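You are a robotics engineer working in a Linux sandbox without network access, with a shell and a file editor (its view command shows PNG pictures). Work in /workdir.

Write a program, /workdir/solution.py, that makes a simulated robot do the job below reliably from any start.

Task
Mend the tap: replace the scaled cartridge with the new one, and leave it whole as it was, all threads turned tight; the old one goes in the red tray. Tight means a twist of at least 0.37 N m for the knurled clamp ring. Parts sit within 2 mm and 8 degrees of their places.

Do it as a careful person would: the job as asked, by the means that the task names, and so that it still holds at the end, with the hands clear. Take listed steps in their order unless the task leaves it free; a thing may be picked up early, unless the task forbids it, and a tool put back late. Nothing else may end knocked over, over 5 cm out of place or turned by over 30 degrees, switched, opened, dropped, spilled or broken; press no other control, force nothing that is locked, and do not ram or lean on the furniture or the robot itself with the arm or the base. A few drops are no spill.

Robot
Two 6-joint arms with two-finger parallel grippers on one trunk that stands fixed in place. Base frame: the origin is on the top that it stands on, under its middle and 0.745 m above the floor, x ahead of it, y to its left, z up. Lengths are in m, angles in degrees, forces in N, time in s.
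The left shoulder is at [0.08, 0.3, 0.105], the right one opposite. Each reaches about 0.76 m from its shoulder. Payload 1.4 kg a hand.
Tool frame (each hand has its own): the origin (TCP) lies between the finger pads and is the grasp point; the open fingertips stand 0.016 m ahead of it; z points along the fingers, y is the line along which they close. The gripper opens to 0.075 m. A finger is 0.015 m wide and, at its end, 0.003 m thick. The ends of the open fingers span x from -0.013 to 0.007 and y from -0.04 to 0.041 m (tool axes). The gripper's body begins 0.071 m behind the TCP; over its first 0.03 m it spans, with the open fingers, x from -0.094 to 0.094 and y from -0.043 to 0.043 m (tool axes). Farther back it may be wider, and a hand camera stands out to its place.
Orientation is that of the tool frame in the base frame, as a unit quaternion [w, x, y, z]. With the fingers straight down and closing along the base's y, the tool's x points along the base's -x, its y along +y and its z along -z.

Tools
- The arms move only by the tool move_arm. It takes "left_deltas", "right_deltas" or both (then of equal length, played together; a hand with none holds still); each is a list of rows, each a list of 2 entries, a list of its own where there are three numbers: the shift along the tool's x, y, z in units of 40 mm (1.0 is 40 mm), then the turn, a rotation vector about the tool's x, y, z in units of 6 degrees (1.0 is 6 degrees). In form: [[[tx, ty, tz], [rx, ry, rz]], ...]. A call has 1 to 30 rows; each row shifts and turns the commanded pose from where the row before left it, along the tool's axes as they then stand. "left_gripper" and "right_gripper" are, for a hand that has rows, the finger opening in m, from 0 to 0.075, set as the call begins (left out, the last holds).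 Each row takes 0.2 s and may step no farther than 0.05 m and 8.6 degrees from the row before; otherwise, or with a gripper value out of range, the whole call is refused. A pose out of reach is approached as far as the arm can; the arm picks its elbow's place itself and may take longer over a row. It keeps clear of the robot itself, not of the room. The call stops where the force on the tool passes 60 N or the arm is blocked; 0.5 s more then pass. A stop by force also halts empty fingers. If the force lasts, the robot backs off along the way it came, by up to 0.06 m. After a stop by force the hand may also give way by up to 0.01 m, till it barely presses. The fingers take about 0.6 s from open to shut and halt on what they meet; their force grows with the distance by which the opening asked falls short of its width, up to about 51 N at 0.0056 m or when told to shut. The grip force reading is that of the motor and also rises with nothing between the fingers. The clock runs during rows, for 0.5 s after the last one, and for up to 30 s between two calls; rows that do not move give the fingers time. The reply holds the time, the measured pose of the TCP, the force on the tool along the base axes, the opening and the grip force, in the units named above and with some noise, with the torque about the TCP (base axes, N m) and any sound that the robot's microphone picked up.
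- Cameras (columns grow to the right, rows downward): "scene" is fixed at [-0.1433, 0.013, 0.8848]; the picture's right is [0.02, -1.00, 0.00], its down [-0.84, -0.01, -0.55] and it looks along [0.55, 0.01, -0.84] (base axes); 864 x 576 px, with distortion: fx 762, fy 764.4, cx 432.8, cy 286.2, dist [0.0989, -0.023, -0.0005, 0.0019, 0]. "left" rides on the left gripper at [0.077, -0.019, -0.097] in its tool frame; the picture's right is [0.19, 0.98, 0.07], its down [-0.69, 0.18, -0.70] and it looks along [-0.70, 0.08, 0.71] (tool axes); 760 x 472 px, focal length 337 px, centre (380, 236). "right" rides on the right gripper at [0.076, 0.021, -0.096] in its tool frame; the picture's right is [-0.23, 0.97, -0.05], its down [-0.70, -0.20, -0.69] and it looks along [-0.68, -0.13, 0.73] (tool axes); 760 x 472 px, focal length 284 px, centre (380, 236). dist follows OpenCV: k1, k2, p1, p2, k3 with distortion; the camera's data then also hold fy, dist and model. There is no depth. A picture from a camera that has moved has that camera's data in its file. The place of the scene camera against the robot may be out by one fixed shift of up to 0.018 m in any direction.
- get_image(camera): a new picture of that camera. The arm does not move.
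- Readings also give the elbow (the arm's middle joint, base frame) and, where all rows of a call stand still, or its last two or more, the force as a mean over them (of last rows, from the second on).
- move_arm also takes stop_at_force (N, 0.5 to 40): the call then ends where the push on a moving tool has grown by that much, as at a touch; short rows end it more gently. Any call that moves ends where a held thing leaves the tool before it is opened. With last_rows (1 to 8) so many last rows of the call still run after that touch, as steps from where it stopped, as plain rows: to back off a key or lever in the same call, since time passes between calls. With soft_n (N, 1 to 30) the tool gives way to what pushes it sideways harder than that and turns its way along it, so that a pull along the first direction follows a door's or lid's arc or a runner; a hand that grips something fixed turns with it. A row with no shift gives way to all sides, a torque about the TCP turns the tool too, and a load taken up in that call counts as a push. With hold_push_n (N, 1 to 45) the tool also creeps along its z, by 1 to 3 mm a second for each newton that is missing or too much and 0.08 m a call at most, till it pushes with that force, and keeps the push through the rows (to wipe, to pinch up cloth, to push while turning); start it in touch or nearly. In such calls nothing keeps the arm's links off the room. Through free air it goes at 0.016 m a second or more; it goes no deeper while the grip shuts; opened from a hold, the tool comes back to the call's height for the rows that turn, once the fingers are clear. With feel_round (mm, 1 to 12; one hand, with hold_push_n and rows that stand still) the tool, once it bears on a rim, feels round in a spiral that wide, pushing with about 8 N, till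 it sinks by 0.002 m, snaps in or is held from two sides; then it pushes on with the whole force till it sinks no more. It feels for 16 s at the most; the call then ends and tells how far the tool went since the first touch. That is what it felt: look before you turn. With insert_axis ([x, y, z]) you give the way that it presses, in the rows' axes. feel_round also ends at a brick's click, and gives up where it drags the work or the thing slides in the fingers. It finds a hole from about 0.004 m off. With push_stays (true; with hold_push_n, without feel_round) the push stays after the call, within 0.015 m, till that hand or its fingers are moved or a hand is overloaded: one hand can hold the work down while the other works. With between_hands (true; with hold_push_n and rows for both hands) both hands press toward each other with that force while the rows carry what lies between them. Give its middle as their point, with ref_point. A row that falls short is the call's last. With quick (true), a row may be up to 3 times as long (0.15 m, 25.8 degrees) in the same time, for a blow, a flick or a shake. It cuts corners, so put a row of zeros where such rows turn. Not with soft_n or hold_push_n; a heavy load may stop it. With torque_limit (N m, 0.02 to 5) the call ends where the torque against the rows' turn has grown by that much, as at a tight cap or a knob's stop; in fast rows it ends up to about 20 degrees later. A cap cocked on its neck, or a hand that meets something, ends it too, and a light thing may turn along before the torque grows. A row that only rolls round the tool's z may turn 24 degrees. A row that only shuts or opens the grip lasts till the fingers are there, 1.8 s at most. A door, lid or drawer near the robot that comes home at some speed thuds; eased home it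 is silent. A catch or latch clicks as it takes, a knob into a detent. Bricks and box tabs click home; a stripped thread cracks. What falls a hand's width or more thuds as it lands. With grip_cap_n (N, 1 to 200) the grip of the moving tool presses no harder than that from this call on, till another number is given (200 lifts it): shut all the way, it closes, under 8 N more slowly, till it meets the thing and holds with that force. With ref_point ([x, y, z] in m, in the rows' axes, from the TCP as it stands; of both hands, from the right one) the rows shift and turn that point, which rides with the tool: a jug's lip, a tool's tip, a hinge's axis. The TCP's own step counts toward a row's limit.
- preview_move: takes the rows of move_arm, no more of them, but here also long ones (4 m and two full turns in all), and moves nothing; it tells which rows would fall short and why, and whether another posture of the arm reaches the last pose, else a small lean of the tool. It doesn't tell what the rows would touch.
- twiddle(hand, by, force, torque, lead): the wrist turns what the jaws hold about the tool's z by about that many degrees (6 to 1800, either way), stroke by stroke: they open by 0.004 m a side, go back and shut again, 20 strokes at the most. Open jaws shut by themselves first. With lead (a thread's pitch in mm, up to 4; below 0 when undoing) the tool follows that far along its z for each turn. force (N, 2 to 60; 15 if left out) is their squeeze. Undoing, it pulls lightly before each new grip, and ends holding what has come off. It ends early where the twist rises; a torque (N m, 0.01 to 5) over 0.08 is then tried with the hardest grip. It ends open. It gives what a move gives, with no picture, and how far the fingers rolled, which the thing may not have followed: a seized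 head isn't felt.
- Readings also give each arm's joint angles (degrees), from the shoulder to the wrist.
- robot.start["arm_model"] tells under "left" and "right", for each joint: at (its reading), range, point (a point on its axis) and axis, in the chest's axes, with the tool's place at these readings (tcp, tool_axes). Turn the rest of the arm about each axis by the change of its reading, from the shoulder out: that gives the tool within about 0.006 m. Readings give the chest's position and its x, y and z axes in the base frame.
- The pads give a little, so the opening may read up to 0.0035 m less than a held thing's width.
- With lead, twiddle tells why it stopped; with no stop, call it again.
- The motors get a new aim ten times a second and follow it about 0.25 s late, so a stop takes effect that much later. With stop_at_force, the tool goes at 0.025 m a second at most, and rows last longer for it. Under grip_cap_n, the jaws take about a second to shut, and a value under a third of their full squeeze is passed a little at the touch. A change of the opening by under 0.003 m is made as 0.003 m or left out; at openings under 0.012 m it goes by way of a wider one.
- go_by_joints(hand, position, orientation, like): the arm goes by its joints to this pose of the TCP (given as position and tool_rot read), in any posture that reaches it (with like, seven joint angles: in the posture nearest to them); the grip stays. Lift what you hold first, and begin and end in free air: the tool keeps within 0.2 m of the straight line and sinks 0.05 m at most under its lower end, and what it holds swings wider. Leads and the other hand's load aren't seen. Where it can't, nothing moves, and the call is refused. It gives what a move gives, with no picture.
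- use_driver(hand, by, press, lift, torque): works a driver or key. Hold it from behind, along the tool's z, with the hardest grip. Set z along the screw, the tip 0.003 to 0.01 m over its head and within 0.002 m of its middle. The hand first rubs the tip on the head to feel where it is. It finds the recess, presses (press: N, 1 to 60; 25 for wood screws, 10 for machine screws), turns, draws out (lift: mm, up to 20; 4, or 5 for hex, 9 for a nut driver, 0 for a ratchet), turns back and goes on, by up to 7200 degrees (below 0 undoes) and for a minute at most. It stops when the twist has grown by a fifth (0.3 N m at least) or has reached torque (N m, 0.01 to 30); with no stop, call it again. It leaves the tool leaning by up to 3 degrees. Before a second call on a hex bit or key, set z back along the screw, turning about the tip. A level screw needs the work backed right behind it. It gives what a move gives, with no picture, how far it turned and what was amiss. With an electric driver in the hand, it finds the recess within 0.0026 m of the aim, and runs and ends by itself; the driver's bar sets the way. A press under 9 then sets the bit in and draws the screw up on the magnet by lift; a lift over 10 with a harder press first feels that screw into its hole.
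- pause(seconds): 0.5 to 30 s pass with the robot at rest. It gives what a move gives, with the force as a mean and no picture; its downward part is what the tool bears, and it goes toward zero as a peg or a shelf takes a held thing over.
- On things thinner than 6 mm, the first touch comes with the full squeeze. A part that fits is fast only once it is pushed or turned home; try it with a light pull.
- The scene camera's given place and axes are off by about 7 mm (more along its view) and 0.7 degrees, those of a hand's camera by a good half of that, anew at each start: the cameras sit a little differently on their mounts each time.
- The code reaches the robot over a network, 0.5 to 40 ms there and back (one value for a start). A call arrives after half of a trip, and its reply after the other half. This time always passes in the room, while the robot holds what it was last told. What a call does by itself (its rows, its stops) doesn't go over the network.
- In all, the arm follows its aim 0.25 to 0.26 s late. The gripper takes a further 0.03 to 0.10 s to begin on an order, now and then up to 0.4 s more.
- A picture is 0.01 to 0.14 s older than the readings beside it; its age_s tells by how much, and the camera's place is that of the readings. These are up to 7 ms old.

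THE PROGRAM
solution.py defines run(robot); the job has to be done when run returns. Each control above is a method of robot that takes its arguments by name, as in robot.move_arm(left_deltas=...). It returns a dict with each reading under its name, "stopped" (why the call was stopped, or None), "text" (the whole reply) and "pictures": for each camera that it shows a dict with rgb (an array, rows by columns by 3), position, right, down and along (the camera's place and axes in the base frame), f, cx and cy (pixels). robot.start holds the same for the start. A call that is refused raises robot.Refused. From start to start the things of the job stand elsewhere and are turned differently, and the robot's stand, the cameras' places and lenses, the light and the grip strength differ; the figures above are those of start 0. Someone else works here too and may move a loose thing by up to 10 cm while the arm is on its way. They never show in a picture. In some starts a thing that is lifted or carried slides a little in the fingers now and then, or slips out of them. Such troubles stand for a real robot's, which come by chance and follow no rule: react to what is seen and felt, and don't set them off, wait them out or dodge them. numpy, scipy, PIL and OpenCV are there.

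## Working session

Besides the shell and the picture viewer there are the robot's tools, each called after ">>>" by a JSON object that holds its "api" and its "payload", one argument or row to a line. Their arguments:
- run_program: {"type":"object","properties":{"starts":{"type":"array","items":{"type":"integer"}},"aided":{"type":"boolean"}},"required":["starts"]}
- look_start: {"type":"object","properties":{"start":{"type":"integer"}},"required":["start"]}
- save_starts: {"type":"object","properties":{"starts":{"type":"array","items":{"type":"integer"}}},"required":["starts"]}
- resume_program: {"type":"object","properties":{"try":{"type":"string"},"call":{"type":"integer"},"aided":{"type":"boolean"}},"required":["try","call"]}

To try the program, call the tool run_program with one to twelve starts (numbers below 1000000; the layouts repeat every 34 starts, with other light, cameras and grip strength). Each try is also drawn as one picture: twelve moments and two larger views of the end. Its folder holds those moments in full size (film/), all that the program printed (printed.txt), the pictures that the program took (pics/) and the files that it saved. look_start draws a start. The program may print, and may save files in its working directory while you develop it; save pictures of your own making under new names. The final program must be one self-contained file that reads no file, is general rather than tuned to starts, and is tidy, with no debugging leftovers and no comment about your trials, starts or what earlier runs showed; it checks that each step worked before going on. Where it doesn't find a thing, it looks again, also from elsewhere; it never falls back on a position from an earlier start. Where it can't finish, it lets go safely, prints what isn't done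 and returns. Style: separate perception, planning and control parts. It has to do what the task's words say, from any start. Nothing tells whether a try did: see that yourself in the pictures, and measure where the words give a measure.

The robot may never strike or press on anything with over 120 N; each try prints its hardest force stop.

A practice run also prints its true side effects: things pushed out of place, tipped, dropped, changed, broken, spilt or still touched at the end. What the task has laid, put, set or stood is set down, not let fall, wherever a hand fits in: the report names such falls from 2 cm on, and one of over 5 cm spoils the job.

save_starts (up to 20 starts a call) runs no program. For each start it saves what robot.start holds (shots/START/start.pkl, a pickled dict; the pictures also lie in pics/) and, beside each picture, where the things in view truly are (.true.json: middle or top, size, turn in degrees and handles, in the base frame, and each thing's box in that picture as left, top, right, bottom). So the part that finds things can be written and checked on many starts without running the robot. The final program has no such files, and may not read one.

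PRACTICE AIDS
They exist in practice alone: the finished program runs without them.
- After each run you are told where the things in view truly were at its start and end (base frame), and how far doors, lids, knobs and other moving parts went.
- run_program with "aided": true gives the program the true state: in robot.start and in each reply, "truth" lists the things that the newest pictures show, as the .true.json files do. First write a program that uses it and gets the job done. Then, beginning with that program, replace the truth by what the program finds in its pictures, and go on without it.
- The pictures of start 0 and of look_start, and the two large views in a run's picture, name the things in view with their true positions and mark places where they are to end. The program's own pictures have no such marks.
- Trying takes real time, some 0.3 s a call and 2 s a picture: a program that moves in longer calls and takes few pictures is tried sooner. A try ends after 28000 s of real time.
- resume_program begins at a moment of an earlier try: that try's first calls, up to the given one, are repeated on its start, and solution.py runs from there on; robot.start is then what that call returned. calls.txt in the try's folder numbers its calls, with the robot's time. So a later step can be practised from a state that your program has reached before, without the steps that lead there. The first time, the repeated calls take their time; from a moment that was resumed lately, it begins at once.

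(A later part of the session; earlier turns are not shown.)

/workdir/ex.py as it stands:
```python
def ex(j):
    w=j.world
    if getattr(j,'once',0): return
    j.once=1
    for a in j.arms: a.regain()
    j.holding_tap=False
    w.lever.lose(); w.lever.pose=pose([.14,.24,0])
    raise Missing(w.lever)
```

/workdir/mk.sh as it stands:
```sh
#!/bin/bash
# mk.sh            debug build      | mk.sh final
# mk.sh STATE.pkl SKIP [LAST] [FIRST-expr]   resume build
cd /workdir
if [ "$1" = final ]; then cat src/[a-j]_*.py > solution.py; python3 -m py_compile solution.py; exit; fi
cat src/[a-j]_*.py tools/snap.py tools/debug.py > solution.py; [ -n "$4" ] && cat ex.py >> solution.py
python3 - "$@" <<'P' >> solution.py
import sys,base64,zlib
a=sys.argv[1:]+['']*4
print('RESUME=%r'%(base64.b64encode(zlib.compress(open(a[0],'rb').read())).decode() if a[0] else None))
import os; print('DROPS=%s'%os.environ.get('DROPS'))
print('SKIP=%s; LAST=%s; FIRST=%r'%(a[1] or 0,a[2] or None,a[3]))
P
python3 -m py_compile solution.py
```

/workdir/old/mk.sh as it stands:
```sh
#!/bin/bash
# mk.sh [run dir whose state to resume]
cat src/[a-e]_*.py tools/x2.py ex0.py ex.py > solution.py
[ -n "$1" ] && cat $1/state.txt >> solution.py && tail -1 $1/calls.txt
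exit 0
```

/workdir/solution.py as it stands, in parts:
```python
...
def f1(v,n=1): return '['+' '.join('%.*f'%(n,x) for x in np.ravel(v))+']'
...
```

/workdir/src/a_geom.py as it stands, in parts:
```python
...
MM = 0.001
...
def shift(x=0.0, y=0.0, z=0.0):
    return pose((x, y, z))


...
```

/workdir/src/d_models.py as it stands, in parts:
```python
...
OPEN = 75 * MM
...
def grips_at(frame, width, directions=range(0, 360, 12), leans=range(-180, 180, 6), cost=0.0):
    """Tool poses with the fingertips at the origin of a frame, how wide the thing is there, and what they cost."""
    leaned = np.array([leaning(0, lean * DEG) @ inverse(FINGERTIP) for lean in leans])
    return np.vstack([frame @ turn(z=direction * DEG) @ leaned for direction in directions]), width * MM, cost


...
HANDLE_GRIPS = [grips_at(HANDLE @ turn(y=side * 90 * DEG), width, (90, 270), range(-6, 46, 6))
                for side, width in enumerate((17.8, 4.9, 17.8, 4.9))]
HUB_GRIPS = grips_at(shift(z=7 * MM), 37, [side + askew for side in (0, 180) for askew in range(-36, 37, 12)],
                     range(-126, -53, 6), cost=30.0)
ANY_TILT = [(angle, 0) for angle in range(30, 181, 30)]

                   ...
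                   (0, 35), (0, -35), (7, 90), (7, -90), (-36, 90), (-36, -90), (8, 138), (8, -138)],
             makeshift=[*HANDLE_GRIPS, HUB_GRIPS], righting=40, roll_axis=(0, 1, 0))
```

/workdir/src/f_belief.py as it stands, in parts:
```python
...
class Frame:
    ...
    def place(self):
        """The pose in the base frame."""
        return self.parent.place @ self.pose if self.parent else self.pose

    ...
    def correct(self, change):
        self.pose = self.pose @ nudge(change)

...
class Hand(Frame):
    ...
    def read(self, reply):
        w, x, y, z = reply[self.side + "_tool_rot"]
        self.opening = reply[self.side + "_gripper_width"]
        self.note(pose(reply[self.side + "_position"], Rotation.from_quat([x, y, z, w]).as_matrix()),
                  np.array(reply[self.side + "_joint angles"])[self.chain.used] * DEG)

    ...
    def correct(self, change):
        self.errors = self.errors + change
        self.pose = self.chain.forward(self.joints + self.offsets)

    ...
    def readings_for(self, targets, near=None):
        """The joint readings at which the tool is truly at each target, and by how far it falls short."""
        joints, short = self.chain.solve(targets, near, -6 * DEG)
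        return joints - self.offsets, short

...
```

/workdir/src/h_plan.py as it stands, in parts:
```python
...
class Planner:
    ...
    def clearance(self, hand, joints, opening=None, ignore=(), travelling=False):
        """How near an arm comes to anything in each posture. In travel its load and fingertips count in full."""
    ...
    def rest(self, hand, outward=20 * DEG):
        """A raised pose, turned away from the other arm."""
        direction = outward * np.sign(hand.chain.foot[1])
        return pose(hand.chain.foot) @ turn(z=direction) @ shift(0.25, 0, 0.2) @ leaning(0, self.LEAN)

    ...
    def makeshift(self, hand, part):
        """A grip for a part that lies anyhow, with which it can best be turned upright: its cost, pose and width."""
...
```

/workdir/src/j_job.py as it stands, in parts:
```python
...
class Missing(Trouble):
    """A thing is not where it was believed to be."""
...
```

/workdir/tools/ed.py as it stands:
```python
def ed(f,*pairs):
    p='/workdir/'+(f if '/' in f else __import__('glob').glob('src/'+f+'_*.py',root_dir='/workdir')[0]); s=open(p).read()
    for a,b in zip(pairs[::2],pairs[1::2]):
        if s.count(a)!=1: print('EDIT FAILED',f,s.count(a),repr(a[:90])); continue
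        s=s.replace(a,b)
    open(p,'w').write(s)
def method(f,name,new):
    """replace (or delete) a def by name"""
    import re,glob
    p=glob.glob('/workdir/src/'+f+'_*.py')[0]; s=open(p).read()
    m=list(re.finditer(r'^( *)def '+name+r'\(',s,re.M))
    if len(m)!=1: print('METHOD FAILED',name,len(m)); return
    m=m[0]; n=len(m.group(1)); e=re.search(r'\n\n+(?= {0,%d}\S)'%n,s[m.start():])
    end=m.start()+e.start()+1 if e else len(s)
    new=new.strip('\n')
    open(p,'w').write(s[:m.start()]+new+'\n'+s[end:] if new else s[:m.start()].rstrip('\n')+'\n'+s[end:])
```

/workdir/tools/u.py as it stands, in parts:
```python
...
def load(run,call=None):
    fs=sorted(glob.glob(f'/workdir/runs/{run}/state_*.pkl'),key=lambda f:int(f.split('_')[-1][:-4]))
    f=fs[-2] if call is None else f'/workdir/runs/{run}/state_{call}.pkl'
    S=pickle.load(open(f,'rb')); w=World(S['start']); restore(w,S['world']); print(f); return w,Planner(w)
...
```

```bash
cd /workdir && export OMP_NUM_THREADS=1 OPENBLAS_NUM_THREADS=1; grep -B1 "go_b l" runs/051_start237/say.txt | grep move | cut -c1-110; cat > /tmp/v.py <<'E'
__name__='x'
exec(open('/tmp/u.py').read())
w,p=load('044_start237',346); part=w.lever
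for h in w.hands: h.joints=h.readings_for(p.rest(h))[0][0]; h.opening=OPEN; h.correct(np.zeros(12))
for z,wd in ((7,37),(14,37),(19,37),(23,37),(28,17.6)):
    part.model.makeshift=[grips_at(shift(z=z*MM),wd,[s+a for s in (0,90,180,270) for a in range(-36,37,12)],range(-180,180,6))]
    for h in w.hands:
        c,g,_=p.makeshift(h,part)
        if g is not None:
            T=part.place@g; q=h.readings_for(T)[0]
            print(z,h.side,'%.1f'%c,f1(T[:3,3]*1000,0),'x',f1(T[:3,0],2),'z',f1(T[:3,2],2),'clear',p.clearance(h,q,wd*MM+.02,[part])*1000,p.clearance(h,q,wd*MM+.01,[part])*1000)
        else: print(z,h.side,'-')
E
python3 /tmp/v.py
```

```text
 351   683             . move l 4 {'left_gripper': 0.062} [123.3 192.2 53.0] w61.8 g0 F [2 -1 1] Tz-0.02  
 359   701             . move r 4 {'right_gripper': 0.062} [124.6 216.9 57.6] w62.4 g0 F [1 2 1] Tz0.02  
 366   719             . move r 3 {'right_gripper': 0.062} [124.2 215.7 55.2] w62.1 g0 F [0 2 -1] Tz-0.02  
 374   738             . move r 3 {'right_gripper': 0.062} [124.9 215.9 56.3] w62.1 g0 F [-1 -5 -2] Tz0.03  
 382   757             . move r 3 {'right_gripper': 0.062} [125.1 215.1 53.7] w62.1 g0 F [-0 -3 -1] Tz-0.02  
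 390   776             . move r 4 {'right_gripper': 0.062} [124.4 216.2 58.0] w62.1 g0 F [3 6 1] Tz0.04  
 397   794             . move r 3 {'right_gripper': 0.062} [124.8 216.4 54.2] w62.1 g0 F [2 5 1] Tz-0.03  
 405   813             . move r 4 {'right_gripper': 0.062} [123.3 215.3 53.7] w62.1 g0 F [-1 1 0] Tz0.02  
/workdir/runs/044_start237/state_346.pkl
7 left 13.0 [119 220 29] x [-0.84 -0.16 0.52] z [-0.53 -0.02 -0.85] clear [-1.34] [-0.62]
7 right 16.7 [116 217 30] x [-0.92 -0.22 0.33] z [-0.37 0.20 -0.91] clear [-1.83] [-1.16]
14 left 7.4 [125 221 29] x [-0.84 -0.16 0.52] z [-0.53 -0.02 -0.85] clear [5.58] [6.3]
14 right 10.5 [121 219 24] x [-0.92 -0.22 0.33] z [-0.37 0.20 -0.91] clear [2.5] [3.17]
19 left 5.8 [125 222 20] x [-0.84 -0.16 0.52] z [-0.53 -0.02 -0.85] clear [5.24] [5.97]
19 right 9.3 [125 220 24] x [-0.95 -0.20 0.23] z [-0.27 0.23 -0.94] clear [7.63] [8.29]
23 left 4.5 [129 223 20] x [-0.84 -0.16 0.52] z [-0.53 -0.02 -0.85] clear [9.2] [9.92]
23 right 8.5 [129 220 24] x [-0.95 -0.20 0.23] z [-0.27 0.23 -0.94] clear [11.58] [12.25]
28 left 3.0 [134 223 20] x [-0.84 -0.16 0.52] z [-0.53 -0.02 -0.85] clear [15.54] [16.26]
28 right 7.2 [133 222 21] x [-0.95 -0.20 0.23] z [-0.27 0.23 -0.94] clear [17.] [17.67]
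```

```bash
cd /workdir && cat > /tmp/e.py <<'E'
exec(open('tools/ed.py').read())
ed('d','''ANY_TILT = [''','''PLUG_GRIPS = grips_at(shift(z=28 * MM), 17.6, leans=range(-126, 127, 6), cost=32.0)
ANY_TILT = [''','[*HANDLE_GRIPS, HUB_GRIPS]','[*HANDLE_GRIPS, HUB_GRIPS, PLUG_GRIPS]')
E
python3 /tmp/e.py; ./mk.sh runs/044_start237/state_346.pkl 8 9
```

```text
(no output)
```

>>> {"api": "resume_program", "payload": {
  "try": "044_start237",
  "call": 358,
  "aided": true
}}

```text
start 237: the program ran to its end; ended at 1782 s after 179 calls; force stops 0; side effects: none; picture: runs/052_start237/film.png
truly, at the start (base frame, m): spare basin mixer middle [0.258, 0.122, 0.056], turned -95.0 degrees; new cartridge middle [0.406, 0.259, 0.034], turned -29.0 degrees; dome cover middle [0.29, 0.119, 0.116], turned -95.0 degrees; mixer lever middle [0.257, 0.122, 0.153], turned -95.0 degrees; lever plug middle [0.29, 0.119, 0.163], turned -95.0 degrees; red tray top [0.224, -0.128, 0.0], turned -129.0 degrees; orange t-shirt middle [0.381, -0.247, 0.018], its own corners (two of the hem, then the upper outer ends) [[0.434, -0.261, -0.001], [0.374, -0.249, -0.003], [0.395, -0.179, -0.003], [0.34, -0.363, -0.003]], the middle of its top edge [0.323, -0.245, -0.002], 22% lying open; grey spares tray middle [0.48, 0.276, 0.002], turned -109.0 degrees; red tray middle [0.224, -0.128, 0.01], turned -129.0 degrees; mixer leaflet middle [0.629, 0.038, 0.128], turned -130.0 degrees
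truly, at the end (base frame, m): spare basin mixer middle [0.259, 0.123, 0.056], turned -94.0 degrees; new cartridge middle [0.289, 0.121, 0.116], turned -93.0 degrees; knurled clamp ring middle [0.291, 0.121, 0.114], turned 7.0 degrees; dome cover middle [0.291, 0.121, 0.116], turned -95.0 degrees; mixer lever middle [0.112, 0.261, 0.011], turned 90.0 degrees; lever plug middle [0.122, 0.228, 0.015], turned 82.0 degrees; scaled cartridge middle [0.224, -0.125, 0.034], turned -160.0 degrees; red tray top [0.224, -0.128, 0.0], turned -129.0 degrees; orange t-shirt middle [0.381, -0.247, 0.018], its own corners (two of the hem, then the upper outer ends) [[0.434, -0.261, -0.001], [0.374, -0.249, -0.003], [0.395, -0.179, -0.003], [0.34, -0.363, -0.003]], the middle of its top edge [0.323, -0.245, -0.002], 22% lying open; grey spares tray middle [0.48, 0.276, 0.002], turned -109.0 degrees; red tray middle [0.224, -0.128, 0.01], turned -129.0 degrees
Trouble: a pose was out of reach
Trouble: a pose was out of reach
Trouble: the lever slipped out of the fingers
Trouble: the lever cannot be found
Trouble: the lever cannot be found
Trouble: the lever cannot be found
Trouble: the lever cannot be found
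Trouble: the lever cannot be found
Stopped: the lever cannot be found
Not done: put on the lever
```

```bash
cd /workdir && cat > ex.py <<'E'
def ex(j,name):
    w=j.world
    if getattr(j,'once',0): return
    j.once=1
    raise Missing(getattr(w,name))
E
./mk.sh runs/046_start52/state_394.pkl 7 8 "[('x',ex,j,'dome')]"; head -50 runs/052_start237/say.txt | grep -v "tray\|leaflet\|cartr\| tap " | cut -c1-150
```

```text
 346     0 >attempt push_on lever
 346     0   >push_on lever
 346     0     >put_on lever
 346     0       >fetch lever
 346     0         >pick_up lever _ choose_grip
 346     0           >rest right
 346     0           >rest right
 346     0           >rest right left
 347   675             . move l 7 {'left_gripper': 0.075} [302.7 386.7 202.2] w74.8 g0 F [-2 -1 -2] Tz0.01  
 347   675           >rest right
 347   675           >grasp left lever grip_anyhow
 348   679             . move l 9 {'left_gripper': 0.075} [140.4 217.6 62.5] w74.8 g0 F [0 1 2] Tz-0.07  
 349   679             see l lever True 0.53/0.55 n192 d[0.3 0.8 -2.1 0.1 -0.5 0.1]  err[14 -29 30 81]
 350   681             . move l 3 {'left_gripper': 0.0426} [137.2 218.7 34.0] w42.7 g0 F [0 0 2] Tz-0.02  
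 351   681             see l lever True 0.64/0.64 n220 d[-0.0 -0.2 0.8 0.1 0.2 0.3]  err[14 -29 30 82]
 352   682             . move l 2  [127.3 221.0 31.2] w42.7 g0 F [2 -0 8] Tz-0.06  
 353   682             . move l 1  [127.3 221.2 31.1] w42.7 g0 F [2 -1 8] Tz-0.05  
 354   683             . move l 1  [127.1 221.5 30.9] w42.7 g0 F [5 -0 10] Tz-0.13  
 355   685             . move l 5  [127.2 218.6 62.1] w42.7 g0 F [0 -1 -1] Tz0.01  
 356   687             . move l 3 {'left_gripper': 0.075} [137.4 228.2 58.7] w74.8 g0 F [-2 -2 0] Tz0.02  
 357   687             see l lever True 0.33/0.52 n193 d[0.9 -2.8 -11.5 2.8 -0.1 1.0]  err[16 -28 30 82]
 358   688             . move l 2  [125.9 229.2 60.2] w74.8 g0 F [-2 0 -1] Tz-0.08  
 359   689             . move l 3 {'left_gripper': 0.0426} [126.2 227.6 37.2] w42.7 g0 F [2 3 8] Tz-0.15  
 360   689             see l lever True 0.54/0.54 n227 d[-0.6 0.4 -0.8 -0.1 0.0 0.2]  err[15 -28 30 82]
 361   690             . move l 2  [125.3 227.2 34.7] w42.7 g0 F [12 5 18] Tz-0.39  
 362   691             . move l 1  [125.4 226.9 34.4] w42.7 g0 F [13 6 22] Tz-0.39  
 363   692             . move l 1  [125.5 226.8 34.2] w42.9 g0 F [16 8 23] Tz-0.43  
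 364   694             . move l 5  [122.3 229.2 65.9] w42.7 g0 F [0 -1 -2] Tz-0.02  
 365   696             . move l 9 {'left_gripper': 0.075} [127.1 214.4 69.4] w74.8 g0 F [-0 1 -0] Tz-0.01  
 366   696             see l lever True 0.58/0.58 n242 d[0.4 0.0 -0.2 0.4 -0.1 0.8]  err[15 -28 30 83]
 367   698             . move l 3 {'left_gripper': 0.0426} [125.8 215.6 62.3] w42.7 g0 F [1 0 1] Tz-0.01  
 368   699             . go_b l 0  [125.8 215.5 62.3] w42.7 g0 F [0 -0 -0] Tz-0.01  
 369   700             . go_b r 0  [303.3 -388.6 204.9] w74.5 g0 F [0 0 0] Tz0.03  
 369   700             !! TROUBLE Stopped a pose was out of reach
 369   700   >recover _
 369   700     >get_clear
 370   701       . move l 3  [125.0 215.8 94.2] w42.7 g0 F [2 -1 -0] Tz-0.03  
 370   701     >rest right left
 371   703       . move l 8 {'left_gripper': 0.075} [302.2 385.7 197.5] w74.8 g0 F [-2 -2 -2] Tz0.03  
 371   703   >push_on lever
 371   703     >put_on lever
 371   703       >fetch lever
 371   703         >pick_up lever _ choose_grip
 371   703           >rest right
 371   703           >rest right
 371   703           >rest right left
 371   703           >rest right
 371   703           >grasp right lever grip_anyhow
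 372   710             . move r 20 {'right_gripper': 0.075} [120.5 220.3 67.2] w74.5 g0 F [-1 -2 -1] Tz0.00  
 373   710             see r lever True 0.59/0.60 n249 d[4.2 2.7 2.0 0.3 0.3 0.4]  err[16 -29 30 84]
```

>>> {"api": "resume_program", "payload": {
  "try": "046_start52",
  "call": 394,
  "aided": true
}}

```text
start 52: the program ran to its end; ended at 820 s after 122 calls; force stops 0; side effects: none; picture: runs/053_start52/film.png
truly, at the start (base frame, m): spare basin mixer middle [0.344, 0.099, 0.06], turned -70.0 degrees; new cartridge middle [0.267, 0.272, 0.038], turned -50.0 degrees; dome cover middle [0.374, 0.11, 0.12], turned -70.0 degrees; mixer lever middle [0.343, 0.099, 0.157], turned -70.0 degrees; lever plug middle [0.374, 0.11, 0.166], turned -70.0 degrees; red tray top [0.363, -0.061, 0.004], turned -79.0 degrees; grey spares tray middle [0.323, 0.32, 0.006], turned -85.0 degrees; mixer leaflet middle [0.559, 0.392, 0.132], turned -83.0 degrees; red tray middle [0.363, -0.061, 0.014], turned -79.0 degrees; orange t-shirt middle [0.603, -0.042, 0.021], its own corners (two of the hem, then the upper outer ends) [[0.65, -0.014, 0.003], [0.6, -0.049, 0.001], [0.564, 0.015, 0.001], [0.659, -0.152, 0.001]], the middle of its top edge [0.562, -0.082, 0.001], 22% lying open
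truly, at the end (base frame, m): spare basin mixer middle [0.35, 0.106, 0.06], turned -72.0 degrees; new cartridge middle [0.379, 0.115, 0.119], turned -73.0 degrees; knurled clamp ring middle [0.38, 0.116, 0.117], turned -6.0 degrees; dome cover middle [0.38, 0.116, 0.12], turned -42.0 degrees; mixer lever middle [0.364, 0.336, 0.02], turned -1.0 degrees; lever plug middle [0.364, 0.37, 0.03], turned -1.0 degrees; scaled cartridge middle [0.355, -0.086, 0.038], turned -61.0 degrees; red tray top [0.363, -0.061, 0.004], turned -79.0 degrees; grey spares tray middle [0.323, 0.32, 0.006], turned -85.0 degrees; mixer leaflet middle [0.559, 0.392, 0.132], turned -83.0 degrees; red tray middle [0.363, -0.061, 0.014], turned -79.0 degrees
Trouble: the dome is not where it was
The tap is mended.
```

```bash
cd /workdir && sed -i 's/PLUG_GRIPS = grips_at(shift(z=28 \* MM)/PLUG_GRIPS = grips_at(shift(z=32 * MM)/' src/d_models.py; grep -A12 ">close_on" runs/052_start237/say.txt | head -16 | cut -c1-150; ./mk.sh runs/044_start237/state_346.pkl 8 9
```

```text
 412   754             >close_on left lever _
 413   754               . move l 1 {'grip_cap_n': 200, 'left_gripper': 0.0} [134.0 224.7 27.3] w14.9 g60 F [3 -1 3] Tz-0.01  
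 414   756           . move l 4  [134.1 225.8 62.4] w0.0 g44 F [0 -1 -2] Tz0.06 !! stopped in row 4 (left hand): the held thing left the tool; the com
 415   756           . go_b l 0  [134.0 225.7 62.2] w0.0 g44 F [-0 -0 0] Tz-0.01  
 416   757           . go_b r 0  [303.0 -387.7 204.6] w75.1 g0 F [0 1 0] Tz0.01  
 416   757           !! TROUBLE Dropped the lever slipped out of the fingers
 416   757   >recover _
 416   757     >get_clear
 417   758       . move l 3  [134.6 226.0 94.2] w0.0 g44 F [-0 0 -1] Tz-0.02  
 417   758     >rest right left
 418   760       . move l 9 {'left_gripper': 0.075} [303.1 386.8 199.6] w74.8 g0 F [1 0 -1] Tz0.03  
 418   760     >seek lever _ 0.25
 418   760       >rest right left
```

>>> {"api": "resume_program", "payload": {
  "try": "044_start237",
  "call": 358,
  "aided": true
}}

```text
start 237: the program ran to its end; ended at 837 s after 106 calls; force stops 0; side effects: mt button is still touched; picture: runs/054_start237/film.png
truly, at the start (base frame, m): spare basin mixer middle [0.258, 0.122, 0.056], turned -95.0 degrees; new cartridge middle [0.406, 0.259, 0.034], turned -29.0 degrees; dome cover middle [0.29, 0.119, 0.116], turned -95.0 degrees; mixer lever middle [0.257, 0.122, 0.153], turned -95.0 degrees; lever plug middle [0.29, 0.119, 0.163], turned -95.0 degrees; red tray top [0.224, -0.128, 0.0], turned -129.0 degrees; orange t-shirt middle [0.381, -0.247, 0.018], its own corners (two of the hem, then the upper outer ends) [[0.434, -0.261, -0.001], [0.374, -0.249, -0.003], [0.395, -0.179, -0.003], [0.34, -0.363, -0.003]], the middle of its top edge [0.323, -0.245, -0.002], 22% lying open; grey spares tray middle [0.48, 0.276, 0.002], turned -109.0 degrees; red tray middle [0.224, -0.128, 0.01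], turned -129.0 degrees; mixer leaflet middle [0.629, 0.038, 0.128], turned -130.0 degrees
truly, at the end (base frame, m): spare basin mixer middle [0.259, 0.123, 0.056], turned -94.0 degrees; new cartridge middle [0.289, 0.121, 0.116], turned -93.0 degrees; knurled clamp ring middle [0.291, 0.121, 0.114], turned 7.0 degrees; dome cover middle [0.291, 0.121, 0.116], turned -95.0 degrees; mixer lever middle [0.123, 0.251, 0.006], turned 171.0 degrees; lever plug middle [0.296, 0.382, 0.187], turned -178.0 degrees; scaled cartridge middle [0.224, -0.125, 0.034], turned -160.0 degrees; red tray top [0.224, -0.128, 0.0], turned -129.0 degrees; orange t-shirt middle [0.381, -0.247, 0.018], its own corners (two of the hem, then the upper outer ends) [[0.434, -0.261, -0.001], [0.374, -0.249, -0.003], [0.395, -0.179, -0.003], [0.34, -0.363, -0.003]], the middle of its top edge [0.323, -0.245, -0.002], 22% lying open; grey spares tray middle [0.48, 0.276, 0.002], turned -109.0 degrees; red tray middle [0.224, -0.128, 0.01], turned -129.0 degrees
Trouble: nothing was felt under the lever
Trouble: nothing was felt under the lever
Trouble: nothing was felt under the lever
Trouble: nothing was felt under the lever
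Trouble: nothing was felt under the lever
Trouble: nothing was felt under the lever
Trouble: nothing was felt under the lever
Trouble: nothing was felt under the lever
Stopped: nothing was felt under the lever
Not done: put on the lever
```

```bash
cd /workdir; cat > /tmp/e.py <<'E'
exec(open('tools/ed.py').read())
ed('d','''PLUG_GRIPS = grips_at(shift(z=32 * MM), 17.6, leans=range(-126, 127, 6), cost=32.0)
''','','[*HANDLE_GRIPS, HUB_GRIPS, PLUG_GRIPS]','[*HANDLE_GRIPS, HUB_GRIPS]')
E
python3 /tmp/e.py; cp -r src bak/src_ctx11a; DROPS="(0.035,3,('lever','dome','clamp','old','new'))" ./mk.sh
```

```text
(no output)
```

>>> {"api": "run_program", "payload": {
  "starts": [56,57,58,59,60,61,62,63],
  "aided": true
}}

```text
start 56: the program ran to its end; ended at 915 s after 521 calls; force stops 0; side effects: none; picture: runs/055_start56/film.png
truly, at the start (base frame, m): spare basin mixer middle [0.272, 0.201, 0.06], turned -89.0 degrees; new cartridge middle [0.248, 0.4, 0.038], turned 51.0 degrees; dome cover middle [0.304, 0.202, 0.12], turned -89.0 degrees; mixer lever middle [0.271, 0.201, 0.157], turned -89.0 degrees; lever plug middle [0.304, 0.202, 0.167], turned -89.0 degrees; red tray top [0.298, 0.016, 0.004], turned -90.0 degrees; mixer leaflet middle [0.559, 0.358, 0.132], turned -92.0 degrees; grey spares tray middle [0.304, 0.427, 0.006], turned -108.0 degrees; orange t-shirt middle [0.518, -0.027, 0.022], its own corners (two of the hem, then the upper outer ends) [[0.57, -0.006, 0.003], [0.514, -0.033, 0.001], [0.489, 0.036, 0.001], [0.557, -0.144, 0.001]], the middle of its top edge [0.471, -0.06, 0.002], 22% lying open; red tray middle [0.298, 0.016, 0.014], turned -90.0 degrees
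truly, at the end (base frame, m): spare basin mixer middle [0.272, 0.201, 0.06], turned -89.0 degrees; dome cover middle [0.304, 0.202, 0.12], turned -90.0 degrees; mixer lever middle [0.271, 0.201, 0.157], turned -90.0 degrees; lever plug middle [0.304, 0.202, 0.167], turned -90.0 degrees; scaled cartridge middle [0.297, 0.003, 0.038], turned -10.0 degrees; red tray top [0.298, 0.016, 0.004], turned -90.0 degrees; grey spares tray middle [0.304, 0.428, 0.006], turned -108.0 degrees; mixer leaflet middle [0.561, 0.359, 0.132], turned -92.0 degrees; red tray middle [0.298, 0.016, 0.014], turned -90.0 degrees; orange t-shirt middle [0.518, -0.027, 0.022], its own corners (two of the hem, then the upper outer ends) [[0.57, -0.006, 0.003], [0.514, -0.033, 0.001], [0.489, 0.036, 0.001], [0.557, -0.144, 0.001]], the middle of its top edge [0.471, -0.06, 0.002], 22% lying open
Trouble: the lever slipped out of the fingers
Trouble: the clamp ring slipped out of the fingers
Trouble: the old cartridge slipped out of the fingers
The tap is mended.

start 57: the program ran to its end; ended at 802 s after 495 calls; force stops 0; side effects: none; picture: runs/055_start57/film.png
truly, at the start (base frame, m): spare basin mixer middle [0.246, 0.108, 0.052], turned -92.0 degrees; new cartridge middle [0.381, 0.271, 0.03], turned -11.0 degrees; dome cover middle [0.278, 0.106, 0.113], turned -92.0 degrees; mixer lever middle [0.245, 0.108, 0.149], turned -92.0 degrees; lever plug middle [0.278, 0.106, 0.159], turned -92.0 degrees; red tray top [0.171, -0.111, -0.004], turned -123.0 degrees; orange t-shirt middle [0.38, -0.238, 0.014], its own corners (two of the hem, then the upper outer ends) [[0.434, -0.251, -0.005], [0.373, -0.24, -0.006], [0.393, -0.17, -0.007], [0.343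, -0.355, -0.006]], the middle of its top edge [0.323, -0.237, -0.006], 22% lying open; grey spares tray middle [0.461, 0.243, -0.002], turned -130.0 degrees; red tray middle [0.171, -0.111, 0.006], turned -123.0 degrees; mixer leaflet middle [0.666, 0.086, 0.125], turned -131.0 degrees
truly, at the end (base frame, m): spare basin mixer middle [0.246, 0.109, 0.052], turned -92.0 degrees; dome cover middle [0.278, 0.108, 0.113], turned -119.0 degrees; mixer lever middle [0.245, 0.109, 0.149], turned -92.0 degrees; lever plug middle [0.278, 0.108, 0.159], turned -92.0 degrees; scaled cartridge middle [0.171, -0.104, 0.03], turned -160.0 degrees; red tray top [0.171, -0.111, -0.004], turned -123.0 degrees; orange t-shirt middle [0.38, -0.238, 0.014], its own corners (two of the hem, then the upper outer ends) [[0.434, -0.251, -0.005], [0.373, -0.24, -0.006], [0.393, -0.17, -0.007], [0.343, -0.355, -0.006]], the middle of its top edge [0.323, -0.237, -0.006], 22% lying open; grey spares tray middle [0.463, 0.242, -0.002], turned -130.0 degrees; red tray middle [0.171, -0.111, 0.006], turned -123.0 degrees
Trouble: the lever slipped out of the fingers
Trouble: the dome slipped out of the fingers
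Trouble: the dome slipped out of the fingers
Trouble: the old cartridge slipped out of the fingers
The tap is mended.

start 58: the program ran to its end; ended at 671 s after 458 calls; force stops 0; side effects: none; picture: runs/055_start58/film.png
truly, at the start (base frame, m): spare basin mixer middle [0.196, 0.066, 0.054], turned -85.0 degrees; new cartridge middle [0.184, 0.221, 0.032], turned -99.0 degrees; dome cover middle [0.228, 0.069, 0.115], turned -85.0 degrees; mixer lever middle [0.194, 0.066, 0.151], turned -85.0 degrees; lever plug middle [0.228, 0.069, 0.161], turned -85.0 degrees; red tray top [0.294, -0.089, -0.002], turned -70.0 degrees; mixer leaflet middle [0.538, 0.21, 0.127], turned -94.0 degrees; grey spares tray middle [0.276, 0.255, 0.0], turned -92.0 degrees; orange t-shirt middle [0.508, -0.176, 0.016], its own corners (two of the hem, then the upper outer ends) [[0.56, -0.157, -0.003], [0.503, -0.181, -0.004], [0.48, -0.111, -0.005], [0.542, -0.294, -0.004]], the middle of its top edge [0.459, -0.207, -0.004], 22% lying open; red tray middle [0.294, -0.089, 0.008], turned -70.0 degrees
truly, at the end (base frame, m): spare basin mixer middle [0.196, 0.066, 0.054], turned -85.0 degrees; dome cover middle [0.228, 0.069, 0.115], turned -93.0 degrees; mixer lever middle [0.194, 0.068, 0.152], turned -87.0 degrees; lever plug middle [0.228, 0.069, 0.162], turned -87.0 degrees; scaled cartridge middle [0.28, -0.119, 0.032], turned -39.0 degrees; grey spares tray middle [0.276, 0.255, 0.0], turned -92.0 degrees; mixer leaflet middle [0.538, 0.21, 0.127], turned -94.0 degrees; orange t-shirt middle [0.508, -0.176, 0.016], its own corners (two of the hem, then the upper outer ends) [[0.56, -0.157, -0.003], [0.503, -0.181, -0.004],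 [0.48, -0.111, -0.005], [0.542, -0.294, -0.004]], the middle of its top edge [0.459, -0.207, -0.004], 22% lying open; red tray middle [0.294, -0.089, 0.008], turned -70.0 degrees
Trouble: test drop
Trouble: the clamp ring slipped out of the fingers
Trouble: the dome slipped out of the fingers
The tap is mended.

start 59: the program ran to its end; ended at 1025 s after 345 calls; force stops 0; side effects: none; picture: runs/055_start59/film.png
truly, at the start (base frame, m): spare basin mixer middle [0.307, 0.082, 0.051], turned -139.0 degrees; new cartridge middle [0.379, 0.29, 0.029], turned 140.0 degrees; dome cover middle [0.328, 0.057, 0.112], turned -139.0 degrees; mixer lever middle [0.306, 0.082, 0.148], turned -139.0 degrees; lever plug middle [0.328, 0.057, 0.158], turned -139.0 degrees; red tray top [0.194, -0.087, -0.005], turned -168.0 degrees; orange t-shirt middle [0.351, -0.222, 0.013], its own corners (two of the hem, then the upper outer ends) [[0.404, -0.24, -0.006], [0.344, -0.223, -0.007], [0.371, -0.155, -0.008], [0.303, -0.335, -0.007]], the middle of its top edge [0.294, -0.215, -0.007], 22% lying open; grey spares tray middle [0.471, 0.245, -0.003], turned -136.0 degrees; red tray middle [0.194, -0.087, 0.005], turned -168.0 degrees; mixer leaflet middle [0.648, 0.064, 0.124], turned -129.0 degrees
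truly, at the end (base frame, m): spare basin mixer middle [0.307, 0.082, 0.051], turned -139.0 degrees; new cartridge middle [0.379, 0.29, 0.029], turned 140.0 degrees; dome cover middle [0.462, 0.21, 0.012], turned -119.0 degrees; mixer lever middle [0.159, 0.075, 0.008], turned -161.0 degrees; lever plug middle [0.17, 0.043, 0.018], turned -161.0 degrees; scaled cartridge middle [0.328, 0.059, 0.115], turned -139.0 degrees; red tray top [0.194, -0.087, -0.005], turned -168.0 degrees; orange t-shirt middle [0.35, -0.222, 0.013], its own corners (two of the hem, then the upper outer ends) [[0.404, -0.24, -0.006], [0.344, -0.223, -0.007], [0.371, -0.155, -0.008], [0.303, -0.335, -0.008]], the middle of its top edge [0.294, -0.215, -0.007], 22% lying open; grey spares tray middle [0.471, 0.245, -0.003], turned -136.0 degrees; red tray middle [0.194, -0.087, 0.005], turned -168.0 degrees
Trouble: the old cartridge slipped out of the fingers
Trouble: the old cartridge cannot be found
Trouble: the old cartridge cannot be found
Trouble: the old cartridge cannot be found
Trouble: the old cartridge cannot be found
Trouble: the old cartridge cannot be found
Trouble: the old cartridge cannot be found
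Trouble: the old cartridge cannot be found
Stopped: the old cartridge cannot be found
Not done: move the old cartridge to the red tray; fit the new cartridge; screw the clamp ring tight; put on the dome; put on the lever; check that the old cartridge is still in the red tray

start 60: the program ran to its end; ended at 899 s after 492 calls; force stops 0; side effects: none; picture: runs/055_start60/film.png
truly, at the start (base frame, m): spare basin mixer middle [0.295, 0.1, 0.058], turned -157.0 degrees; new cartridge middle [0.381, 0.28, 0.036], turned -161.0 degrees; dome cover middle [0.308, 0.07, 0.119], turned -157.0 degrees; mixer lever middle [0.295, 0.101, 0.155], turned -157.0 degrees; lever plug middle [0.308, 0.07, 0.165], turned -157.0 degrees; red tray top [0.201, -0.1, 0.002], turned -121.0 degrees; orange t-shirt middle [0.379, -0.216, 0.02], its own corners (two of the hem, then the upper outer ends) [[0.432, -0.231, 0.001], [0.372, -0.218, 0.0], [0.395, -0.148, -0.001], [0.336, -0.332, 0.0]], the middle of its top edge [0.321, -0.213, 0.0], 22% lying open; grey spares tray middle [0.467, 0.286, 0.004], turned -133.0 degrees; red tray middle [0.201, -0.1, 0.012], turned -121.0 degrees; mixer leaflet middle [0.599, 0.022, 0.131], turned -131.0 degrees
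truly, at the end (base frame, m): spare basin mixer middle [0.289, 0.099, 0.058], turned -150.0 degrees; dome cover middle [0.305, 0.072, 0.119], turned -151.0 degrees; mixer lever middle [0.289, 0.101, 0.155], turned -152.0 degrees; lever plug middle [0.305, 0.072, 0.165], turned -152.0 degrees; scaled cartridge middle [0.198, -0.097, 0.036], turned -161.0 degrees; red tray top [0.201, -0.1, 0.002], turned -121.0 degrees; orange t-shirt middle [0.379, -0.216, 0.02], its own corners (two of the hem, then the upper outer ends) [[0.432, -0.231, 0.001], [0.372, -0.218, 0.0], [0.395, -0.148, -0.001], [0.336, -0.332, 0.0]], the middle of its top edge [0.321, -0.213, 0.0], 22% lying open; grey spares tray middle [0.468, 0.286, 0.004], turned -133.0 degrees; red tray middle [0.201, -0.1, 0.012], turned -121.0 degrees
Trouble: the lever slipped out of the fingers
Trouble: the clamp ring slipped out of the fingers
Trouble: the clamp ring slipped out of the fingers
The tap is mended.

start 61: the program ran to its end; ended at 691 s after 437 calls; force stops 0; side effects: none; picture: runs/055_start61/film.png
truly, at the start (base frame, m): spare basin mixer middle [0.266, 0.058, 0.051], turned -86.0 degrees; new cartridge middle [0.187, 0.238, 0.029], turned 57.0 degrees; dome cover middle [0.298, 0.061, 0.112], turned -86.0 degrees; mixer lever middle [0.265, 0.058, 0.148], turned -86.0 degrees; lever plug middle [0.298, 0.061, 0.158], turned -86.0 degrees; mixer leaflet middle [0.516, 0.216, 0.124], turned -86.0 degrees; grey spares tray middle [0.269, 0.282, -0.003], turned -86.0 degrees; red tray middle [0.339, -0.131, 0.005], turned -67.0 degrees; orange t-shirt middle [0.538, -0.115, 0.013], its own corners (two of the hem, then the upper outer ends) [[0.586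, -0.087, -0.006], [0.535, -0.121, -0.007], [0.5, -0.057, -0.008], [0.593, -0.225, -0.007]], the middle of its top edge [0.496, -0.154, -0.007], 22% lying open
truly, at the end (base frame, m): spare basin mixer middle [0.266, 0.059, 0.051], turned -86.0 degrees; dome cover middle [0.298, 0.061, 0.112], turned 44.0 degrees; mixer lever middle [0.265, 0.059, 0.148], turned -86.0 degrees; lever plug middle [0.298, 0.061, 0.158], turned -86.0 degrees; scaled cartridge middle [0.317, -0.14, 0.029], turned -61.0 degrees; red tray top [0.339, -0.131, -0.005], turned -67.0 degrees; grey spares tray middle [0.269, 0.282, -0.003], turned -86.0 degrees; mixer leaflet middle [0.516, 0.216, 0.124], turned -86.0 degrees; red tray middle [0.339, -0.131, 0.005], turned -67.0 degrees; orange t-shirt middle [0.538, -0.115, 0.013], its own corners (two of the hem, then the upper outer ends) [[0.586, -0.087, -0.006], [0.535, -0.121, -0.007], [0.5, -0.057, -0.008], [0.593, -0.225, -0.007]], the middle of its top edge [0.496, -0.154, -0.007], 22% lying open
Trouble: the dome slipped out of the fingers
Trouble: the dome slipped out of the fingers
Trouble: test drop
The tap is mended.

start 62: the program ran to its end; ended at 845 s after 488 calls; force stops 0; side effects: none; picture: runs/055_start62/film.png
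truly, at the start (base frame, m): spare basin mixer middle [0.341, 0.189, 0.055], turned -89.0 degrees; new cartridge middle [0.212, 0.371, 0.033], turned 128.0 degrees; dome cover middle [0.373, 0.189, 0.116], turned -89.0 degrees; mixer lever middle [0.34, 0.189, 0.152], turned -89.0 degrees; lever plug middle [0.373, 0.189, 0.162], turned -89.0 degrees; red tray top [0.297, -0.008, -0.001], turned -103.0 degrees; mixer leaflet middle [0.555, 0.331, 0.128], turned -91.0 degrees; grey spares tray middle [0.306, 0.416, 0.001], turned -86.0 degrees; red tray middle [0.297, -0.008, 0.009], turned -103.0 degrees; orange t-shirt middle [0.558, 0.0, 0.017], its own corners (two of the hem, then the upper outer ends) [[0.609, 0.023, -0.002], [0.554, -0.005, -0.003], [0.526, 0.062, -0.004], [0.601, -0.115, -0.003]], the middle of its top edge [0.513, -0.034, -0.003], 22% lying open
truly, at the end (base frame, m): spare basin mixer middle [0.341, 0.189, 0.055], turned -89.0 degrees; dome cover middle [0.373, 0.19, 0.116], turned -87.0 degrees; mixer lever middle [0.34, 0.189, 0.152], turned -88.0 degrees; lever plug middle [0.373, 0.19, 0.162], turned -88.0 degrees; grey spares tray middle [0.306, 0.416, 0.001], turned -86.0 degrees; mixer leaflet middle [0.555, 0.331, 0.128], turned -91.0 degrees; red tray middle [0.305, -0.017, 0.009], turned -103.0 degrees
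Trouble: the dome slipped out of the fingers
Trouble: the clamp ring slipped out of the fingers
Trouble: the lever slipped out of the fingers
The tap is mended.

start 63: the program ran to its end; ended at 708 s after 463 calls; force stops 0; side effects: none; picture: runs/055_start63/film.png
truly, at the start (base frame, m): spare basin mixer middle [0.211, 0.101, 0.057], turned -94.0 degrees; new cartridge middle [0.25, 0.238, 0.035], turned 133.0 degrees; dome cover middle [0.243, 0.099, 0.117], turned -94.0 degrees; mixer lever middle [0.21, 0.101, 0.154], turned -94.0 degrees; lever plug middle [0.243, 0.099, 0.163], turned -94.0 degrees; red tray top [0.354, -0.122, 0.001], turned -84.0 degrees; grey spares tray middle [0.311, 0.295, 0.003], turned -85.0 degrees; mixer leaflet middle [0.544, 0.307, 0.129], turned -86.0 degrees; red tray middle [0.354, -0.122, 0.011], turned -84.0 degrees; orange t-shirt middle [0.572, -0.092, 0.018], its own corners (two of the hem, then the upper outer ends) [[0.62, -0.064, 0.0], [0.569, -0.098, -0.002], [0.535, -0.033, -0.002], [0.625, -0.203, -0.002]], the middle of its top edge [0.53, -0.13, -0.002], 22% lying open
truly, at the end (base frame, m): spare basin mixer middle [0.211, 0.103, 0.057], turned -93.0 degrees; dome cover middle [0.243, 0.101, 0.117], turned -91.0 degrees; mixer lever middle [0.21, 0.103, 0.154], turned -93.0 degrees; lever plug middle [0.243, 0.101, 0.163], turned -93.0 degrees; grey spares tray middle [0.311, 0.295, 0.003], turned -85.0 degrees; mixer leaflet middle [0.544, 0.307, 0.129], turned -86.0 degrees; red tray middle [0.354, -0.122, 0.011], turned -84.0 degrees; orange t-shirt middle [0.572, -0.092, 0.018], its own corners (two of the hem, then the upper outer ends) [[0.62, -0.064,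 0.0], [0.569, -0.098, -0.002], [0.535, -0.033, -0.002], [0.625, -0.203, -0.002]], the middle of its top edge [0.53, -0.13, -0.002], 22% lying open
Trouble: the new cartridge slipped out of the fingers
Trouble: the clamp ring slipped out of the fingers
The tap is mended.
```

```bash
cd /workdir && ls && cat mk.sh && grep -c "??" runs/055_*/say.txt
```

```text
__pycache__
bak
ex.py
mk.sh
old
pics
runs
shots
solution.py
src
start0
tools
view
#!/bin/bash
# mk.sh            debug build      | mk.sh final
# mk.sh STATE.pkl SKIP [LAST] [FIRST-expr]   resume build
cd /workdir
if [ "$1" = final ]; then cat src/[a-j]_*.py > solution.py; python3 -m py_compile solution.py; exit; fi
cat src/[a-j]_*.py tools/snap.py tools/debug.py > solution.py; [ -n "$4" ] && cat ex.py >> solution.py
python3 - "$@" <<'P' >> solution.py
import sys,base64,zlib
a=sys.argv[1:]+['']*4
print('RESUME=%r'%(base64.b64encode(zlib.compress(open(a[0],'rb').read())).decode() if a[0] else None))
import os; print('DROPS=%s'%os.environ.get('DROPS'))
print('SKIP=%s; LAST=%s; FIRST=%r'%(a[1] or 0,a[2] or None,a[3]))
P
python3 -m py_compile solution.py
runs/055_start56/say.txt:0
runs/055_start57/say.txt:0
runs/055_start58/say.txt:0
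runs/055_start59/say.txt:0
runs/055_start60/say.txt:0
runs/055_start61/say.txt:0
runs/055_start62/say.txt:0
runs/055_start63/say.txt:0
```

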